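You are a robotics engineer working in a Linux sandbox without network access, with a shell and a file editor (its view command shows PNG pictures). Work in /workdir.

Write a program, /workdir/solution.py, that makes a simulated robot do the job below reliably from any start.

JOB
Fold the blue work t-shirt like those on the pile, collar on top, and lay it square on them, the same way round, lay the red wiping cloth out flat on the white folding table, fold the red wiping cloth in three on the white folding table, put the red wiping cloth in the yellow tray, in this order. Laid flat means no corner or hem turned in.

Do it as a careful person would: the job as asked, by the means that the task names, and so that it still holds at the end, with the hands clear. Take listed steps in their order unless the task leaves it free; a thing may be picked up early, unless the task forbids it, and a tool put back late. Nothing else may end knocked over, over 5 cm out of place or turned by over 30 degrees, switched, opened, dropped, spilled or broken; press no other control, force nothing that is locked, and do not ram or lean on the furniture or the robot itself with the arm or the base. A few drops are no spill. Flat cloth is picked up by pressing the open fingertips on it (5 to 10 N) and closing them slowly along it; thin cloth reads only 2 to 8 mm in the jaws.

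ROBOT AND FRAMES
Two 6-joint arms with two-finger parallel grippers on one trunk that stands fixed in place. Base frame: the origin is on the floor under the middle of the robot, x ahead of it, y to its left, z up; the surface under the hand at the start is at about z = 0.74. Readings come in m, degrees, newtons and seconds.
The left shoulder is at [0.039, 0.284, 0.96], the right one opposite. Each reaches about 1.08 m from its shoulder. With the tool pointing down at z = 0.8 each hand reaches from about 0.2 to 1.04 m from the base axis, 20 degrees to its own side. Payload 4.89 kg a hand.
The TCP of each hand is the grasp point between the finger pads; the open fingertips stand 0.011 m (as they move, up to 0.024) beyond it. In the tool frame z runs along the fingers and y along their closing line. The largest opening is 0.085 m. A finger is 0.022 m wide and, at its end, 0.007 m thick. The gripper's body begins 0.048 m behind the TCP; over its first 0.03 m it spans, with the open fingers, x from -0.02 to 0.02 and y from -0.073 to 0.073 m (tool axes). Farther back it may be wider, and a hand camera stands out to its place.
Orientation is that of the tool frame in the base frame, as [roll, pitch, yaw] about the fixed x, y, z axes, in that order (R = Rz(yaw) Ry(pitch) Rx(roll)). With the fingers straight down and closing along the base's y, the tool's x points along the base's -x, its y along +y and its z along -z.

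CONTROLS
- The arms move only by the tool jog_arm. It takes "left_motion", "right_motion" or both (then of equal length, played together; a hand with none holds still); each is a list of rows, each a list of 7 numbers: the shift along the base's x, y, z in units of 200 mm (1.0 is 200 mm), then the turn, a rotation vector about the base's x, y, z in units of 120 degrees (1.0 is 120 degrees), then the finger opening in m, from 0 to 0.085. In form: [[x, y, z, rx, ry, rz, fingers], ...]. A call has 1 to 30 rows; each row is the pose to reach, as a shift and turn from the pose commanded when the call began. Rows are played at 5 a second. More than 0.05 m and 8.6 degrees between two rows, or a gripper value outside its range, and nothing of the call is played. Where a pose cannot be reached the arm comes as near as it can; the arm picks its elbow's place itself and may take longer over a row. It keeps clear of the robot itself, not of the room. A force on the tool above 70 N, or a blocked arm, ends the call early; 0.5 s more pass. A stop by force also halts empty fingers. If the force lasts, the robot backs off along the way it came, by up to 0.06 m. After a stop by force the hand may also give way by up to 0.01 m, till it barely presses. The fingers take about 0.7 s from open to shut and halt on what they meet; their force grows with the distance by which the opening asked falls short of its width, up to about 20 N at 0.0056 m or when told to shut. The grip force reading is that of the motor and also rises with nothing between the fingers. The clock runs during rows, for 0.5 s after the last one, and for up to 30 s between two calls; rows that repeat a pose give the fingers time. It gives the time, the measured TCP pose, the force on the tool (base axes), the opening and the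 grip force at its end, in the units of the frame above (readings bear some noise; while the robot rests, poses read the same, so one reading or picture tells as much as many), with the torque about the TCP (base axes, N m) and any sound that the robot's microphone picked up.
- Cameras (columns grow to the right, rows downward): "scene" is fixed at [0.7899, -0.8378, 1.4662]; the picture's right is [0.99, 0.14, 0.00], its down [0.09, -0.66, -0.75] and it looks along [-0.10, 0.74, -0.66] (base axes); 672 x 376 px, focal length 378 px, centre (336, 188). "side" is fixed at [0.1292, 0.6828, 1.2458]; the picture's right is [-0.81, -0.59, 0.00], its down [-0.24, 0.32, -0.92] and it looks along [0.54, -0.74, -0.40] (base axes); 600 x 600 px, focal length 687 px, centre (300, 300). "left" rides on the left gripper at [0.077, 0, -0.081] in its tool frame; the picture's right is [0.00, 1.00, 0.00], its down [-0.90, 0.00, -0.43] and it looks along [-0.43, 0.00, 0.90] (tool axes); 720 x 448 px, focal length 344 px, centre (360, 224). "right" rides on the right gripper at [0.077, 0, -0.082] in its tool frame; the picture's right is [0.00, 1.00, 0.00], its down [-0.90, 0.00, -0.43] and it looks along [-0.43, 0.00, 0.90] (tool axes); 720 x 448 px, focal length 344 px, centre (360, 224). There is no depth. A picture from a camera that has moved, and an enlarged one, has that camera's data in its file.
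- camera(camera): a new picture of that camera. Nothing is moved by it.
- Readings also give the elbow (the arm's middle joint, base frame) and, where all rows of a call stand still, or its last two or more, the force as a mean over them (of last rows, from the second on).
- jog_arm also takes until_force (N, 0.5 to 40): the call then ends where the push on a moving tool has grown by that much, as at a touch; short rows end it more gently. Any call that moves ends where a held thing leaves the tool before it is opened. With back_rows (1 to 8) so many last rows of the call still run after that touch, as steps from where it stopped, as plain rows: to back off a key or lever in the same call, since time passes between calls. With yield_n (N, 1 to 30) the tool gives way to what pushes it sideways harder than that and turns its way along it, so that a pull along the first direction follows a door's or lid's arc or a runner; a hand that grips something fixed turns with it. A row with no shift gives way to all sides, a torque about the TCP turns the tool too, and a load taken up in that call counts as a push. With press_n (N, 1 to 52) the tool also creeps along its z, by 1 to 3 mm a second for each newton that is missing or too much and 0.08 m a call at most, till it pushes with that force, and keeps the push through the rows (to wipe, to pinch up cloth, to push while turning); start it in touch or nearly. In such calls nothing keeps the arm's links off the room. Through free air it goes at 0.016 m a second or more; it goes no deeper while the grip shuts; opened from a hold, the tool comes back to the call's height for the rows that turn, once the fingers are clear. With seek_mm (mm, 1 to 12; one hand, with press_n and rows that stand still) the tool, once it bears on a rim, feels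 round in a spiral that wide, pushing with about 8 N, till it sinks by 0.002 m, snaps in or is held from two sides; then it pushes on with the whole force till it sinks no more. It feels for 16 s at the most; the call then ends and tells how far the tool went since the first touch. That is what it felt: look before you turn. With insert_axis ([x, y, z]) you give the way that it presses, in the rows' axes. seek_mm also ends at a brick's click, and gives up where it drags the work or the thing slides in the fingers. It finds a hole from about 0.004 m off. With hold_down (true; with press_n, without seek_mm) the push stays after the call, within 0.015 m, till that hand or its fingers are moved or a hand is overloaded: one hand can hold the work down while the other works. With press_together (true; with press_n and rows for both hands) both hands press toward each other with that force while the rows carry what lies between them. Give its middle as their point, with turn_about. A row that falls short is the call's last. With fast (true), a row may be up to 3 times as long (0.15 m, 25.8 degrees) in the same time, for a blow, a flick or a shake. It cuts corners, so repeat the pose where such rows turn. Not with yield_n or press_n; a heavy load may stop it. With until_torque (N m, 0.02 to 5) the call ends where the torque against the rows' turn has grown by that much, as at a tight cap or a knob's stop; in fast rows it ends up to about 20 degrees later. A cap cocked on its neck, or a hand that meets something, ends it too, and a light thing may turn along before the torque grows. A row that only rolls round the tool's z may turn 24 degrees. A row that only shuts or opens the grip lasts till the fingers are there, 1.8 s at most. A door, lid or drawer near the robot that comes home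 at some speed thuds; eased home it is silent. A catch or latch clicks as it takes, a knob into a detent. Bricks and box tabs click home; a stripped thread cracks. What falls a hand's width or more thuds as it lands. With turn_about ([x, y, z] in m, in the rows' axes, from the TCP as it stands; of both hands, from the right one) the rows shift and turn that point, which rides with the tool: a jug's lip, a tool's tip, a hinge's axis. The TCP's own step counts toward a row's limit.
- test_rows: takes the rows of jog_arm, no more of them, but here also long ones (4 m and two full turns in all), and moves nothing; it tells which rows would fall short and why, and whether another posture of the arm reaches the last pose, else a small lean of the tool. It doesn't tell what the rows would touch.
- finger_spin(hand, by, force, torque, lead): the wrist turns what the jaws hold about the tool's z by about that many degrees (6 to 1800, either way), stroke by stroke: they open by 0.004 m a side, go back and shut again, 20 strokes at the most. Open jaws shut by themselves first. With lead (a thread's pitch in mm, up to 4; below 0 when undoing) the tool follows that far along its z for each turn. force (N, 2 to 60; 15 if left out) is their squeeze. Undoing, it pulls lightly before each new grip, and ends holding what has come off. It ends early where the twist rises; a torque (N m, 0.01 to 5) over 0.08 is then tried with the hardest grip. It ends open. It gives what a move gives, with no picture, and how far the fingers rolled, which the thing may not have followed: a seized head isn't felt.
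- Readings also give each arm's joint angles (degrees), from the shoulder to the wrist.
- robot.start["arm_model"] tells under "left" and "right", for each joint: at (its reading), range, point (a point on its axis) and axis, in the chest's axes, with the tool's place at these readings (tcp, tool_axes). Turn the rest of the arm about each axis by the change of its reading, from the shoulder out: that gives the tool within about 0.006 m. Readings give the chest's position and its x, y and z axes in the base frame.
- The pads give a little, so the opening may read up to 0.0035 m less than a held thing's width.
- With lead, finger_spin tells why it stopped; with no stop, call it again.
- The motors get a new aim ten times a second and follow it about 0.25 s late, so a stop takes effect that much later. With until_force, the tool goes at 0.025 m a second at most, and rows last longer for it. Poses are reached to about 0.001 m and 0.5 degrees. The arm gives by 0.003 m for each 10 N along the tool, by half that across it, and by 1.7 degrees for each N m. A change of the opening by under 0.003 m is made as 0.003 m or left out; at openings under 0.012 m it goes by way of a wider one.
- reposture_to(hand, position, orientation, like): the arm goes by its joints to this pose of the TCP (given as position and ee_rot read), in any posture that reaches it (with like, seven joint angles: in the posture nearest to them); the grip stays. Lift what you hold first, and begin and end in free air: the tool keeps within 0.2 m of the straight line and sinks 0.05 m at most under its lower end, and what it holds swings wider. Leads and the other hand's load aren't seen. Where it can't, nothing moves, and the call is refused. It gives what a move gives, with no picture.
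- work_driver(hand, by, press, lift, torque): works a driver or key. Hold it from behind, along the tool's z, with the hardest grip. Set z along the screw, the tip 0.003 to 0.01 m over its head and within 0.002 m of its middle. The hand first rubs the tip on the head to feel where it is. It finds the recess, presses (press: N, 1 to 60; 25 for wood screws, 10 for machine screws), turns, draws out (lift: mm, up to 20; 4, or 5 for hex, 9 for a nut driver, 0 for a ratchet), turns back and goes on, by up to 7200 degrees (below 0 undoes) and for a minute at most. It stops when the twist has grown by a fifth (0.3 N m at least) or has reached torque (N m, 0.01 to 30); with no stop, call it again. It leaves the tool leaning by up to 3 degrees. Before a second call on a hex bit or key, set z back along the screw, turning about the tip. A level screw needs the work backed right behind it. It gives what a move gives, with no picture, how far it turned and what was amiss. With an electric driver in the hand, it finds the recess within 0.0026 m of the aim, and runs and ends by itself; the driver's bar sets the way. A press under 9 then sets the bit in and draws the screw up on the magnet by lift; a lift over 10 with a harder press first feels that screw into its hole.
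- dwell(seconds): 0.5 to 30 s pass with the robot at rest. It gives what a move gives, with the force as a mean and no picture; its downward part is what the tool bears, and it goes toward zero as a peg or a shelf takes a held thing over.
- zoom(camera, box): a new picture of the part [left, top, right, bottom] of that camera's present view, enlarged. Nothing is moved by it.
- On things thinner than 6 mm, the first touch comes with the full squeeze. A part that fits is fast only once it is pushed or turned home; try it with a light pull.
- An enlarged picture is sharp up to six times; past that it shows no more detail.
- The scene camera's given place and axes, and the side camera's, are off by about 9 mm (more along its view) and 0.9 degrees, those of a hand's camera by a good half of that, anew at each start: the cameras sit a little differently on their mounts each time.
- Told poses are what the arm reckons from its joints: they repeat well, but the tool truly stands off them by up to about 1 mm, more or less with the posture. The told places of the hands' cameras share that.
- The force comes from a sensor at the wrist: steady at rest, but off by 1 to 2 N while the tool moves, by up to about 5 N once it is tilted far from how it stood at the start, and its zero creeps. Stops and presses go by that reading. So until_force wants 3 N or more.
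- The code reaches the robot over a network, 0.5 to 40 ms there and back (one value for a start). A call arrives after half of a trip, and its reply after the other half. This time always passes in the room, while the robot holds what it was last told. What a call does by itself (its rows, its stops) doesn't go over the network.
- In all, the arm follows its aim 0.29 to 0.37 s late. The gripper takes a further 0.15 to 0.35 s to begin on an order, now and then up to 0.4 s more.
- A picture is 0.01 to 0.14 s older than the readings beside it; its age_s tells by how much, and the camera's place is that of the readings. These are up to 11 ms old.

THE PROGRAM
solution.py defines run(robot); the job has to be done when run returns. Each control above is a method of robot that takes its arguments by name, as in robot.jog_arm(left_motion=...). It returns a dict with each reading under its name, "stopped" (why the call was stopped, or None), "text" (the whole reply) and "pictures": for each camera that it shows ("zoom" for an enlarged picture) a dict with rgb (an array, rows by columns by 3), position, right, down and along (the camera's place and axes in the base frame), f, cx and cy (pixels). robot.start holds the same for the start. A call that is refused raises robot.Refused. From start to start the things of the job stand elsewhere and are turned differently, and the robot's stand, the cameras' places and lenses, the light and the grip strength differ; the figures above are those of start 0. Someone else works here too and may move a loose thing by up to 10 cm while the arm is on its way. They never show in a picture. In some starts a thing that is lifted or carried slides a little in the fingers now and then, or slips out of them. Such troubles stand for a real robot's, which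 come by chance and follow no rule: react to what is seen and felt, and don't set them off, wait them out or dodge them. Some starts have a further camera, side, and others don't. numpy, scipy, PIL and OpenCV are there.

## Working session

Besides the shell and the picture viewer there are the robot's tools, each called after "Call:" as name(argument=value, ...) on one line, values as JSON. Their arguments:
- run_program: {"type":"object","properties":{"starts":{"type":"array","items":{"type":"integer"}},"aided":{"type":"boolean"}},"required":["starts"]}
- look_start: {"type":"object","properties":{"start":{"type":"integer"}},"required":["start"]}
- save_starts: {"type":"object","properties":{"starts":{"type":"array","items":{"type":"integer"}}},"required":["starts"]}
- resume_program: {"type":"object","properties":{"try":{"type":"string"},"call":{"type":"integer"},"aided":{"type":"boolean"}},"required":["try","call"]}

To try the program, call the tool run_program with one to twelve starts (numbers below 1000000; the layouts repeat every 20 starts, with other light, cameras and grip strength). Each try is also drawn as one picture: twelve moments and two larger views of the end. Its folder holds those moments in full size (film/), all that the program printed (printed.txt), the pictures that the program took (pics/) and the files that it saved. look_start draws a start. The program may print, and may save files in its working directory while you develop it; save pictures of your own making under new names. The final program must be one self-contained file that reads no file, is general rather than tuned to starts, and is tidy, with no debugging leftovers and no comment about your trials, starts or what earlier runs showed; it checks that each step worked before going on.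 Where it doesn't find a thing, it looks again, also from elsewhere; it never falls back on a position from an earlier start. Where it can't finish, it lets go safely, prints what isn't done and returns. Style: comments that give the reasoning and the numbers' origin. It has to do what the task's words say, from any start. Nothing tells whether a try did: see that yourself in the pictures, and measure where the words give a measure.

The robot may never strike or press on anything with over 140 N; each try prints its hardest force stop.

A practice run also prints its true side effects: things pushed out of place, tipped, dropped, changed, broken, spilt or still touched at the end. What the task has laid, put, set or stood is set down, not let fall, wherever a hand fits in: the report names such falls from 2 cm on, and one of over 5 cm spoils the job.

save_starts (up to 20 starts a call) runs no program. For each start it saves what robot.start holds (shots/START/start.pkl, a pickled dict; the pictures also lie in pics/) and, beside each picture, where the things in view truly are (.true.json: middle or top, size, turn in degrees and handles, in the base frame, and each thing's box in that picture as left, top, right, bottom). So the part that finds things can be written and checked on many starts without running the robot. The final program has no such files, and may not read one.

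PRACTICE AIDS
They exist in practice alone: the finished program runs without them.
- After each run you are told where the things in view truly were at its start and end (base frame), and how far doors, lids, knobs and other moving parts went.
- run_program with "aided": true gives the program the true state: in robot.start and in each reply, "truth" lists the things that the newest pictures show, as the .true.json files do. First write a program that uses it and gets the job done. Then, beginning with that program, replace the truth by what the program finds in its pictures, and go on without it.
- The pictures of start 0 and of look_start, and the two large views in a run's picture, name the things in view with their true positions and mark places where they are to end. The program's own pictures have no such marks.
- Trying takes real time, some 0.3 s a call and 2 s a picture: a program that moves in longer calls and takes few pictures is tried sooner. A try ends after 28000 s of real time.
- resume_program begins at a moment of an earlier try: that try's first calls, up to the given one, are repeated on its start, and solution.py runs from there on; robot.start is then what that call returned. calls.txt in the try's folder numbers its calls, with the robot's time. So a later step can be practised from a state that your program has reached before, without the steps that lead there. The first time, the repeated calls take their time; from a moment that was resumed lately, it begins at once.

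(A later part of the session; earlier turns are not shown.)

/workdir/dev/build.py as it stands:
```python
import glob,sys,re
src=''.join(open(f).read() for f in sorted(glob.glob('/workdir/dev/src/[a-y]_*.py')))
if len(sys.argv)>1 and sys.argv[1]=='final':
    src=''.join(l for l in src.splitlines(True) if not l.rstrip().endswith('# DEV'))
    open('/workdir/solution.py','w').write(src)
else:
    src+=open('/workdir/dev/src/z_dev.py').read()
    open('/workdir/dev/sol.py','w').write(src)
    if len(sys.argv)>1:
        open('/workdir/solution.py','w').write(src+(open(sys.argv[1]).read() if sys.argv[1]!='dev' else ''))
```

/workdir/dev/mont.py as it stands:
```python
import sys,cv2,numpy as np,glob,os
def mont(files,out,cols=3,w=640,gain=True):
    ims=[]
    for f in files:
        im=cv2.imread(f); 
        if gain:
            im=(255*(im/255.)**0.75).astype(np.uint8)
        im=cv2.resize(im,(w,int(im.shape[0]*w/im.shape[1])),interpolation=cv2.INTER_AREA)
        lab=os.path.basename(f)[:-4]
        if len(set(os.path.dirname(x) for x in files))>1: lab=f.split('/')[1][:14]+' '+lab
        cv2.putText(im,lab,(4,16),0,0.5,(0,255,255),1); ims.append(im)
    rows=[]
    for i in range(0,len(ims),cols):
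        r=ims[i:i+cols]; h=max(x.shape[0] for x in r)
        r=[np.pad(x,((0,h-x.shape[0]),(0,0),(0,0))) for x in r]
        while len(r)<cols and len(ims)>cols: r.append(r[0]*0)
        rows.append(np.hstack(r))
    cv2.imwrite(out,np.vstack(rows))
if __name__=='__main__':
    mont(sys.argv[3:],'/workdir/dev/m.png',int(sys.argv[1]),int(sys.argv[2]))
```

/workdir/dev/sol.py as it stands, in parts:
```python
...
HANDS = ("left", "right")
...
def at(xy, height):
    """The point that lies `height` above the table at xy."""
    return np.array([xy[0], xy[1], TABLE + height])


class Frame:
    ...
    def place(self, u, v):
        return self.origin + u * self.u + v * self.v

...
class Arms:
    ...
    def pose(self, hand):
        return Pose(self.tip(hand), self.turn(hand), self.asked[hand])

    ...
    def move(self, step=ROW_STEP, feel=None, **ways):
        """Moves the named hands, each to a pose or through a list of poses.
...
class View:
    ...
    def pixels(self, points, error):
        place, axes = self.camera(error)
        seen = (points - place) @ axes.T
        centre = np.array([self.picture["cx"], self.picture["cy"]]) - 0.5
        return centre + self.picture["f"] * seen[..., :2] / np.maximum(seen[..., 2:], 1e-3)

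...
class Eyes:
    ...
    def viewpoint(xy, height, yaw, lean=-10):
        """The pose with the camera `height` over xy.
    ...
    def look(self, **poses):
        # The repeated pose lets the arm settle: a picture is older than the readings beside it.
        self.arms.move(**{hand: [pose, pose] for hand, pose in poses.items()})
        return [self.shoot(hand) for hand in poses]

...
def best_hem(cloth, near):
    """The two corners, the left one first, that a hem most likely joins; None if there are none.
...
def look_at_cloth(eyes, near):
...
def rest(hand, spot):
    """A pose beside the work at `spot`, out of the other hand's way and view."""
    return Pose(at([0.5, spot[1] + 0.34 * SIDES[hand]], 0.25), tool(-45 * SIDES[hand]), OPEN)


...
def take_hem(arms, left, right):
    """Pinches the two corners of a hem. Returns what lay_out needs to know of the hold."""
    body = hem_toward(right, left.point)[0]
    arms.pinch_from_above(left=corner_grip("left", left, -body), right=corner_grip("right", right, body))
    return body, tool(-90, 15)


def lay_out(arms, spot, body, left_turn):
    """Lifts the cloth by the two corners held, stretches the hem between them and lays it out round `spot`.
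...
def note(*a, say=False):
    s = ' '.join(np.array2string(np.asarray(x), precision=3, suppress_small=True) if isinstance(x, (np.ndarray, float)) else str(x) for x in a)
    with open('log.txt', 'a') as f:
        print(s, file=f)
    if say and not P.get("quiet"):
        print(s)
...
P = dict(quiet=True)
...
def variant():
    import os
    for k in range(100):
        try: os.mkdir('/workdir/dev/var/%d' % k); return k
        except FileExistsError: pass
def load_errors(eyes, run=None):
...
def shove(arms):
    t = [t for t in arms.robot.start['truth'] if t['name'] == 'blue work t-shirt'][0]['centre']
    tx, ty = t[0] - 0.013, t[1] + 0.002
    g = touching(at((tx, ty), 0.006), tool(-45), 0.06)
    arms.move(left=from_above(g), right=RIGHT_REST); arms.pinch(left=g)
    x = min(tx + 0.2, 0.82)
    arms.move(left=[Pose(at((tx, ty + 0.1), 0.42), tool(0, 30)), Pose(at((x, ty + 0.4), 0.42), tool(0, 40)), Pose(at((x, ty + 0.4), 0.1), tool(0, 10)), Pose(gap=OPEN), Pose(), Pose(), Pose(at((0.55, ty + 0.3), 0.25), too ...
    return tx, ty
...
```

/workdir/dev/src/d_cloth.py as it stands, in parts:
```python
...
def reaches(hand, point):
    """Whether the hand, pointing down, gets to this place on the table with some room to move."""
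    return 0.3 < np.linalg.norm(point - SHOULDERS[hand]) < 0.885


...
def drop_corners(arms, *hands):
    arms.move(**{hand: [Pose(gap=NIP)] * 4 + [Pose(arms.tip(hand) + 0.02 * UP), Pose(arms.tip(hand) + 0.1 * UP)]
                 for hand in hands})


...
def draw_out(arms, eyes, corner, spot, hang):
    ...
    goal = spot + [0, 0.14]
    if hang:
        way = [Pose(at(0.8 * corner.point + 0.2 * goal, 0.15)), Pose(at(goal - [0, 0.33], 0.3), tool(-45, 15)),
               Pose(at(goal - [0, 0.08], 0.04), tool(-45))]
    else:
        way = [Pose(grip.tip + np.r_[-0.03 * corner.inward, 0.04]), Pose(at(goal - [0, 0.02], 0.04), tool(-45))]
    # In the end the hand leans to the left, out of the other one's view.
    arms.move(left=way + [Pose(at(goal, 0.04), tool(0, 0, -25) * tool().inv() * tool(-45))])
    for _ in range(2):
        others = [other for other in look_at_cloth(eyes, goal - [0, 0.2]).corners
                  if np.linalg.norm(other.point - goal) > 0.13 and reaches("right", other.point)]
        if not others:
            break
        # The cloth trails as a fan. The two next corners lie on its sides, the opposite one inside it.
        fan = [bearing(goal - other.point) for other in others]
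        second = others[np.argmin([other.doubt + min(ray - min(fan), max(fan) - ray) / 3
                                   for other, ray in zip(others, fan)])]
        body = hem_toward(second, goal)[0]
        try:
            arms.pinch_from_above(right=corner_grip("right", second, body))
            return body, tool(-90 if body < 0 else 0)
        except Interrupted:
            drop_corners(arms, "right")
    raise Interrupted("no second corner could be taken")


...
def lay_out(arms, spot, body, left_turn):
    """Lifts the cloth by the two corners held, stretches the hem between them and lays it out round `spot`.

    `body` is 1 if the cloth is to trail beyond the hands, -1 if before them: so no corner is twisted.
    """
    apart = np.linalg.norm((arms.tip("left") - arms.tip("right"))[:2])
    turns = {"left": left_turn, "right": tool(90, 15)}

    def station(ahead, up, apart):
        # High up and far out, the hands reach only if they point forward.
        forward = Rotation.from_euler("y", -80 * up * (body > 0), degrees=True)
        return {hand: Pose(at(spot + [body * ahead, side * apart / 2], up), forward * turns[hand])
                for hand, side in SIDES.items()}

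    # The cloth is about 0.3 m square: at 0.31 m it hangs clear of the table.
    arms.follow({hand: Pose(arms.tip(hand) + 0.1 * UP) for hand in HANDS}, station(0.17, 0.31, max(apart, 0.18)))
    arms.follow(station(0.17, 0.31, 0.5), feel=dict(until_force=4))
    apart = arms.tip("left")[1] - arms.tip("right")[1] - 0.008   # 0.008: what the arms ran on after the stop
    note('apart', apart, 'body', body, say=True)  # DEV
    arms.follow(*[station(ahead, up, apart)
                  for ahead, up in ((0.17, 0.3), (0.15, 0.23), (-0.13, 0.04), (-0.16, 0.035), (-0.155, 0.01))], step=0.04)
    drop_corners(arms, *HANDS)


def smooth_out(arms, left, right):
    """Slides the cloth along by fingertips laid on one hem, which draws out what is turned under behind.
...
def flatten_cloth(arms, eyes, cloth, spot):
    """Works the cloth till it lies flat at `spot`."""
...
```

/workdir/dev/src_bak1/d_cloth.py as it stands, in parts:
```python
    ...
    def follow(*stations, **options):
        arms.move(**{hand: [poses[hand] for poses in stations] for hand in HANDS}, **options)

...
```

Call:
resume_program(try="057_start107", call=169, aided=true)

```text
start 107: the program ran to its end; ended at 436 s after 22 calls; force stops 0; side effects: none; picture: runs/062_start107/film.png
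truly, at the start (base frame, m): blue work t-shirt middle [0.618, 0.21, 0.742], its own corners (two of the hem, then the upper outer ends) [[0.251, 0.459, 0.742], [0.251, -0.039, 0.742], [0.8, -0.152, 0.741], [0.8, 0.572, 0.741]], the middle of its top edge [0.932, 0.21, 0.742], 100% lying open; red wiping cloth middle [0.482, -0.16, 0.757], its own corners [[0.422, -0.105, 0.741], [0.376, -0.196, 0.741], [0.614, -0.207, 0.773], [0.478, -0.05, 0.741]], 33% lying open; white folding table top [0.605, 0.212, 0.74], turned 90.0 degrees; wiper tray top [0.755, -0.295, 0.744], turned -90.0 degrees; yellow tray middle [0.755, -0.295, 0.755], turned -90.0 degrees
truly, at the end (base frame, m): blue work t-shirt middle [0.41, 0.642, 0.792], its own corners (two of the hem, then the upper outer ends) [[0.548, 0.712, 0.787], [0.558, 0.646, 0.792], [0.48, 0.693, 0.797], [0.485, 0.61, 0.803]], the middle of its top edge [0.576, 0.659, 0.781], 27% lying open; red wiping cloth middle [0.613, 0.059, 0.744], its own corners [[0.738, -0.068, 0.741], [0.721, 0.167, 0.741], [0.505, 0.192, 0.741], [0.52, -0.04, 0.741]], 82% lying open; white folding table top [0.605, 0.212, 0.74], turned 90.0 degrees; wiper tray top [0.755, -0.295, 0.744], turned -90.0 degrees; folded blue t-shirt middle [0.427, 0.642, 0.769], turned -84.0 degrees; folded blue t-shirt middle [0.432, 0.646, 0.75], turned -86.0 degrees
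cloth [0.565 0.028] area 0.0699 box -10. 0.275 0.266 fill 0.956 shade 0.87 corners 1.0 1.5 3.0 3.4
None 4.699999999999989
apart 0.219 body -1.
cloth [0.609 0.06 ] area 0.0620 box 0. 0.248 0.266 fill 0.939 shade 0.79 corners 0.9 2.4 3.3 5.6 5.6
```

```bash
cd /workdir; d=$(ls -d runs/*_start107 | tail -1); ls $d/pics | grep png | tr '\n' ' '; python3 dev/mont.py 2 700 $d/pics/*zoom*.png $(ls $d/pics/*right.png | tail -1)
```

```text
209_right.png 211_right.png 217_scene.png 218_zoom.png 220_scene.png 221_zoom.png 223_scene.png 224_zoom.png 231_right.png 
```

View /workdir/dev/m.png

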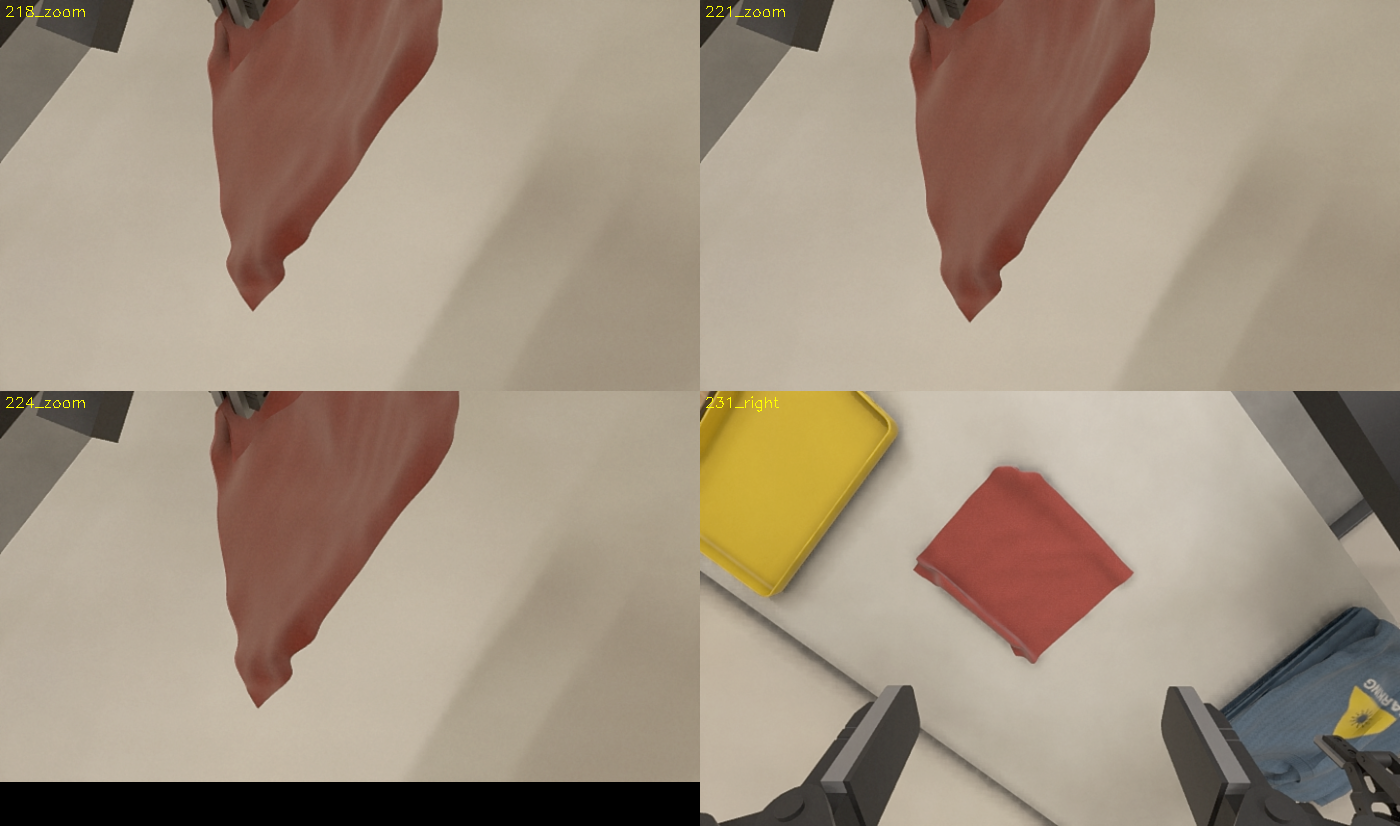

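```bash
cd /workdir; cat > dev/e11.py <<'E'

def close(eyes, point, yaw, lean=-5, h=0.16):
    v, = eyes.look(right=eyes.viewpoint(point, h, yaw, lean))
    x, y = v.pixels(at(point, 0.003), eyes.error['right'])
    eyes.arms.robot.zoom(camera='right', box=[int(x - 130), max(0, int(y - 80)), int(x + 130), int(y + 80)])
@guarded
def run(arms, eyes):
    load_errors(eyes); P['quiet'] = False
    spot = np.array([0.55, 0.06])
    cloth = look_at_cloth(eyes, np.array([0.52, 0.05]))
    pair = best_hem(cloth, cloth.box.frame.origin + [0.14, 0])
    body, turn = take_hem(arms, *pair)
    lay_out(arms, spot, -body, turn)
    arms.move(left=rest('left', spot + [0, 0.1]))
    cloth = look_at_cloth(eyes, spot)
    b = cloth.box
    for u, v in ((1, -1), (1, 1), (-1, 1), (-1, -1)):
        close(eyes, b.frame.place(u * (b.length / 2 - 0.02), v * (b.width / 2 - 0.03)), 30)
E
python3 dev/build.py dev/e11.py
```

```text
(no output)
```

Call:
resume_program(try="057_start107", call=169, aided=true)

```text
start 107: the program ran to its end; ended at 436 s after 26 calls; force stops 0; side effects: none; picture: runs/063_start107/film.png
truly, at the start (base frame, m): blue work t-shirt middle [0.618, 0.21, 0.742], its own corners (two of the hem, then the upper outer ends) [[0.251, 0.459, 0.742], [0.251, -0.039, 0.742], [0.8, -0.152, 0.741], [0.8, 0.572, 0.741]], the middle of its top edge [0.932, 0.21, 0.742], 100% lying open; red wiping cloth middle [0.482, -0.16, 0.757], its own corners [[0.422, -0.105, 0.741], [0.376, -0.196, 0.741], [0.614, -0.207, 0.773], [0.478, -0.05, 0.741]], 33% lying open; white folding table top [0.605, 0.212, 0.74], turned 90.0 degrees; wiper tray top [0.755, -0.295, 0.744], turned -90.0 degrees; yellow tray middle [0.755, -0.295, 0.755], turned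 -90.0 degrees
truly, at the end (base frame, m): blue work t-shirt middle [0.41, 0.642, 0.792], its own corners (two of the hem, then the upper outer ends) [[0.548, 0.712, 0.787], [0.558, 0.646, 0.792], [0.48, 0.693, 0.797], [0.485, 0.61, 0.803]], the middle of its top edge [0.576, 0.659, 0.781], 27% lying open; red wiping cloth middle [0.476, 0.068, 0.742], its own corners [[0.408, -0.069, 0.746], [0.377, 0.181, 0.743], [0.6, 0.211, 0.741], [0.619, -0.044, 0.742]], 87% lying open; white folding table top [0.605, 0.212, 0.74], turned 90.0 degrees; wiper tray top [0.755, -0.295, 0.744], turned -90.0 degrees; folded blue t-shirt middle [0.427, 0.642, 0.769], turned -84.0 degrees; folded blue t-shirt middle [0.432, 0.646, 0.75], turned -86.0 degrees; yellow tray middle [0.755, -0.295, 0.755], turned -90.0 degrees
cloth [0.565 0.028] area 0.0699 box -10. 0.275 0.266 fill 0.956 shade 0.87 corners 1.0 1.5 3.0 3.4
apart 0.216 body 1.
cloth [0.486 0.069] area 0.0660 box 5.5 0.257 0.265 fill 0.969 shade 0.91 corners 0.7 1.0 1.6 3.1
```

```bash
cd /workdir; d=$(ls -d runs/*_start107 | tail -1); ls $d/pics | grep png | tr '\n' ' '; python3 dev/mont.py 2 700 $d/pics/*zoom*.png $(ls $d/pics/*right.png | tail -5 | head -1)
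```

```text
209_right.png 211_right.png 222_right.png 224_right.png 226_right.png 227_zoom.png 229_right.png 230_zoom.png 232_right.png 233_zoom.png 235_right.png 236_zoom.png 
```

View /workdir/dev/m.png

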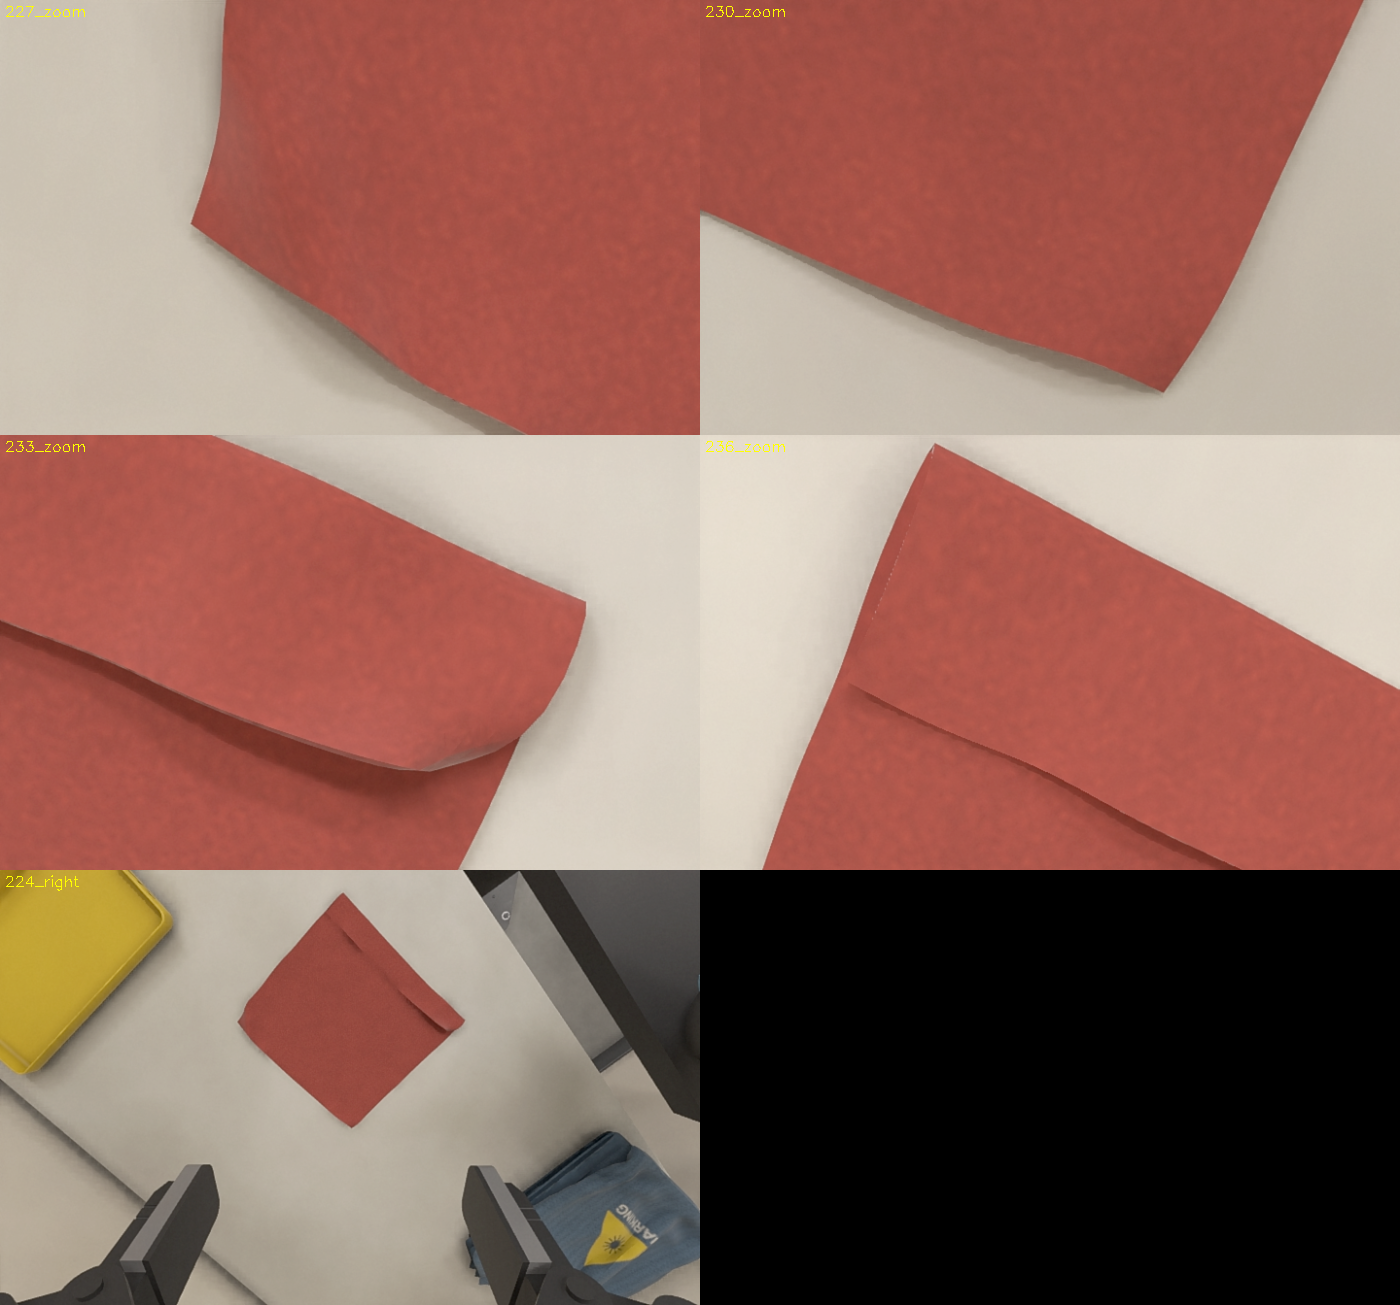

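```bash
cd /workdir; awk '/^errors/{f=1} f' runs/057_start107/log.txt | sed -n 3,40p | cut -c1-190
```

```text
tray [ 0.754 -0.295] 0. 0.346 0.188
143.1 real   2 rows  7 r [ 0.532 -0.134  1.16 ] err 0.001 F [0.3, 0.0, 0.8] gap 0.0853   
cloth [ 0.483 -0.178] area 0.0241 box 36. 0.19 0.2 fill 0.634 shade 0.72 corners 0.5 2.6 3.4 3.8 4.4
pairs
145.4 real   2 rows  7 r [ 0.499 -0.393  0.99 ] err 0.001 F [-0.1, 0.4, 0.5] gap 0.0853   
150.1 real   3 rows 20 l [ 0.481 -0.087  0.771] err 0.001 F [0.2, 0.2, 0.9] gap 0.0612   
151.1 real   2 rows  2 l [ 0.482 -0.086  0.74 ] err 0.001 F [0.4, 0.2, 0.2] gap 0.0612   
158.4 real  16 rows  3 l [ 0.483 -0.087  0.741] err 0.001 F [-0.1, -0.5, 8.0] gap 0.0031 {'press_n': 7, 'insert_axis': [0, 0, -1]}  
161.4 real   9 rows 12 l [0.55  0.199 0.776] err 0.004 F [0.0, -0.6, 0.4] gap 0.0027   
164.3 real   8 rows 11 r [0.568 0.013 1.162] err 0.001 F [0.2, -0.2, 0.3] gap 0.0853   
165.7 real   4 rows  3 r [0.522 0.079 1.17 ] err 0.001 F [0.1, 0.0, 0.3] gap 0.0853   
cloth [0.54  0.099] area 0.0342 box 42. 0.246 0.156 fill 0.889 shade 0.80 corners 0.7 1.6 2.5 2.9
168.5 real   8 rows 10 r [0.444 0.078 0.774] err 0.001 F [0.0, 0.1, 0.5] gap 0.0605   
169.6 real   3 rows  2 r [0.443 0.078 0.744] err 0.001 F [0.4, 0.0, 0.8] gap 0.0605   
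171.6 real   5 rows  3 r [0.444 0.078 0.746] err 0.002 F [1.1, 0.7, 7.0] gap 0.0000 {'press_n': 7, 'insert_axis': [0, 0, -1]}  
175.1 real   8 rows  7 r [0.443 0.077 0.843] err 0.003 F [0.4, 0.1, 0.0] gap 0.0609   
177.7 real   6 rows  9 r [0.567 0.013 1.162] err 0.000 F [-0.1, 0.4, 0.7] gap 0.0853   
179.1 real   4 rows  3 r [0.52  0.082 1.17 ] err 0.001 F [0.1, 0.3, 0.5] gap 0.0853   
cloth [0.54  0.101] area 0.0342 box 40.75 0.246 0.156 fill 0.892 shade 0.81 corners 0.8 1.5 2.8 3.4
181.9 real   8 rows 10 r [0.442 0.082 0.774] err 0.001 F [0.2, 0.5, 0.4] gap 0.0598   
183.0 real   2 rows  2 r [0.442 0.082 0.744] err 0.000 F [0.0, 0.3, 0.4] gap 0.0598   
185.7 real   7 rows  3 r [0.442 0.083 0.746] err 0.002 F [0.0, -1.1, 7.4] gap 0.0000 {'press_n': 7, 'insert_axis': [0, 0, -1]}  
188.9 real   7 rows  7 r [0.441 0.083 0.842] err 0.003 F [-0.1, -0.4, 0.0] gap 0.0605   
trouble no second corner could be taken
190.4 real   4 rows  1 l [0.55  0.199 0.755] err 0.000 F [-0.5, -0.4, 0.7] gap 0.0027 {'until_force': 6}  
192.3 real   3 rows  4 l [0.55  0.199 0.755] err 0.000 F [-0.4, -0.4, 0.2] gap 0.0401 r [0.442 0.083 0.842] err 0.000 F [0.1, -0.4, 0.3] gap 0.0605 {'until_force': 40}  
197.5 real   7 rows  3 l [0.513 0.216 0.86 ] err 0.001 F [-0.7, -0.7, -0.1] gap 0.0401 r [0.418 0.05  0.86 ] err 0.001 F [0.6, 0.2, -0.1] gap 0.0605 {'until_force': 40}  
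199.1 real   1 rows  5 l [0.499 0.398 0.99 ] err 0.001 F [-0.1, 0.3, -0.4] gap 0.0853   
201.6 real   3 rows  9 r [0.543 0.051 1.167] err 0.001 F [-0.2, -0.2, 0.5] gap 0.0853   
cloth [0.533 0.114] area 0.0353 box 38.5 0.254 0.183 fill 0.761 shade 0.79 corners 0.9 1.0 1.6 2.9 3.8
pairs 6.4/2.6
206.2 real   6 rows 15 l [0.546 0.203 0.774] err 0.001 F [-1.2, -0.5, 0.8] gap 0.0595 r [0.441 0.086 0.774] err 0.001 F [0.2, -0.1, 0.6] gap 0.0592   
207.2 real   2 rows  2 l [0.545 0.202 0.743] err 0.001 F [-1.6, -0.4, 0.6] gap 0.0595 r [0.442 0.085 0.743] err 0.001 F [0.6, -0.1, 0.7] gap 0.0592   
210.6 real  12 rows  3 l [0.546 0.202 0.744] err 0.001 F [-0.9, 0.8, 7.4] gap 0.0133 r [0.442 0.085 0.746] err 0.002 F [-0.3, -1.1, 7.1] gap 0.0000 {'press_n': 7, 'insert_axis': [0, 0, -1]} 
trouble a pinch stayed empty
211.6 real   5 rows  1 l [0.545 0.202 0.752] err 0.003 F [-1.0, -0.7, -0.2] gap 0.0129 {'until_force': 6}  
214.1 real   9 rows  4 l [0.545 0.202 0.752] err 0.000 F [-0.9, -0.6, -0.2] gap 0.0401 r [0.441 0.085 0.746] err 0.000 F [0.5, -0.2, 0.7] gap 0.0401 {'until_force': 40}  
219.6 real   7 rows  3 l [0.509 0.218 0.86 ] err 0.001 F [-1.0, -0.7, 0.4] gap 0.0401 r [0.417 0.052 0.856] err 0.004 F [0.2, -0.4, 0.1] gap 0.0401 {'until_force': 40}  
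```

```bash
cd /workdir; cat dev/e3.py; python3 - <<'E'
p='dev/src/d_cloth.py'; s=open(p).read()
s=s.replace("""    for _ in range(2):
        others = [other for other in look_at_cloth(eyes, goal - [0, 0.2]).corners
                  if np.linalg.norm(other.point - goal) > 0.13 and reaches("right", other.point)]
""","""    missed = []
    for _ in range(2):
        others = [other for other in look_at_cloth(eyes, goal - [0, 0.2]).corners
                  if np.linalg.norm(other.point - goal) > 0.12 and reaches("right", other.point)]
""")
s=s.replace("""min(ray - min(fan), max(fan) - ray) / 3
                                   for other, ray in zip(others, fan)])]""","""min(ray - min(fan), max(fan) - ray) / 3
                                   + sum(9 * (np.linalg.norm(other.point - point) < 0.03) for point in missed)
                                   for other, ray in zip(others, fan)])]""")
s=s.replace("""        except Interrupted:
            drop_corners(arms, "right")""","""        except Interrupted:
            missed.append(second.point)
            drop_corners(arms, "right")""")
s=s.replace("""    drop_corners(arms, *HANDS)


def smooth_out""","""    if P.get('squeegee'):  # DEV
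        arms.follow(*[{hand: pose._replace(gap=gap) for hand, pose in station(ahead, up, apart).items()} for ahead, up, gap in ((-0.155, 0.006, 0.014), (-0.157, 0.004, 0.014), (-0.157, 0.004, 0.014), (-0.18, 0.004, 0.02), (-0.215, 0.003, 0.04))], step=0.01)  # DEV
    drop_corners(arms, *HANDS)


def smooth_out""")
open(p,'w').write(s)
E
cat > dev/e12.py <<'E'

@guarded
def run(arms, eyes):
    global NIP
    k = variant() % 4; note('variant', k)
    NIP = (0.06, 0.042, 0.08, 0.06)[k]; P['squeegee'] = k == 3
    load_errors(eyes)
    tx, ty = shove(arms)
    spot = np.array([max(0.55, tx - 0.067), np.clip(0, ty - 0.15, ty + 0.05)])
    cloth = look_at_cloth(eyes, np.array([tx - 0.12, ty - 0.37]))
    cloth = flatten_cloth(arms, eyes, cloth, spot)
    note('trouble FLAT')
    trailing = 1
    for _ in range(4):
        pair = best_hem(cloth, cloth.box.frame.origin + [0.14 * trailing, 0])
        trailing, turn = take_hem(arms, *pair)
        lay_out(arms, spot, trailing, turn)
        arms.move(left=rest("left", spot)); cloth = look_at_cloth(eyes, spot - [0.05 * trailing, 0])
        note('smooth')
        near = cloth.box.frame.origin + smooth_out(arms, *best_hem(cloth, cloth.box.frame.origin + [0.14 * trailing, 0]))
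        arms.move(left=rest("left", spot)); cloth = look_at_cloth(eyes, near)
E
rm -rf dev/var/*; python3 dev/build.py dev/e12.py
```

```text
@guarded
def run(arms, eyes):
    load_errors(eyes)
    tx,ty=shove(arms)
    spot = np.array([max(0.55,tx-0.115), np.clip(0,ty-0.15,ty+0.05)])
    done = set()
    tidy_cloth(arms, eyes, np.array([tx-0.12, ty-0.37]), np.array([tx+0.16, ty-0.53]), spot, done)
    print(len(done))
```

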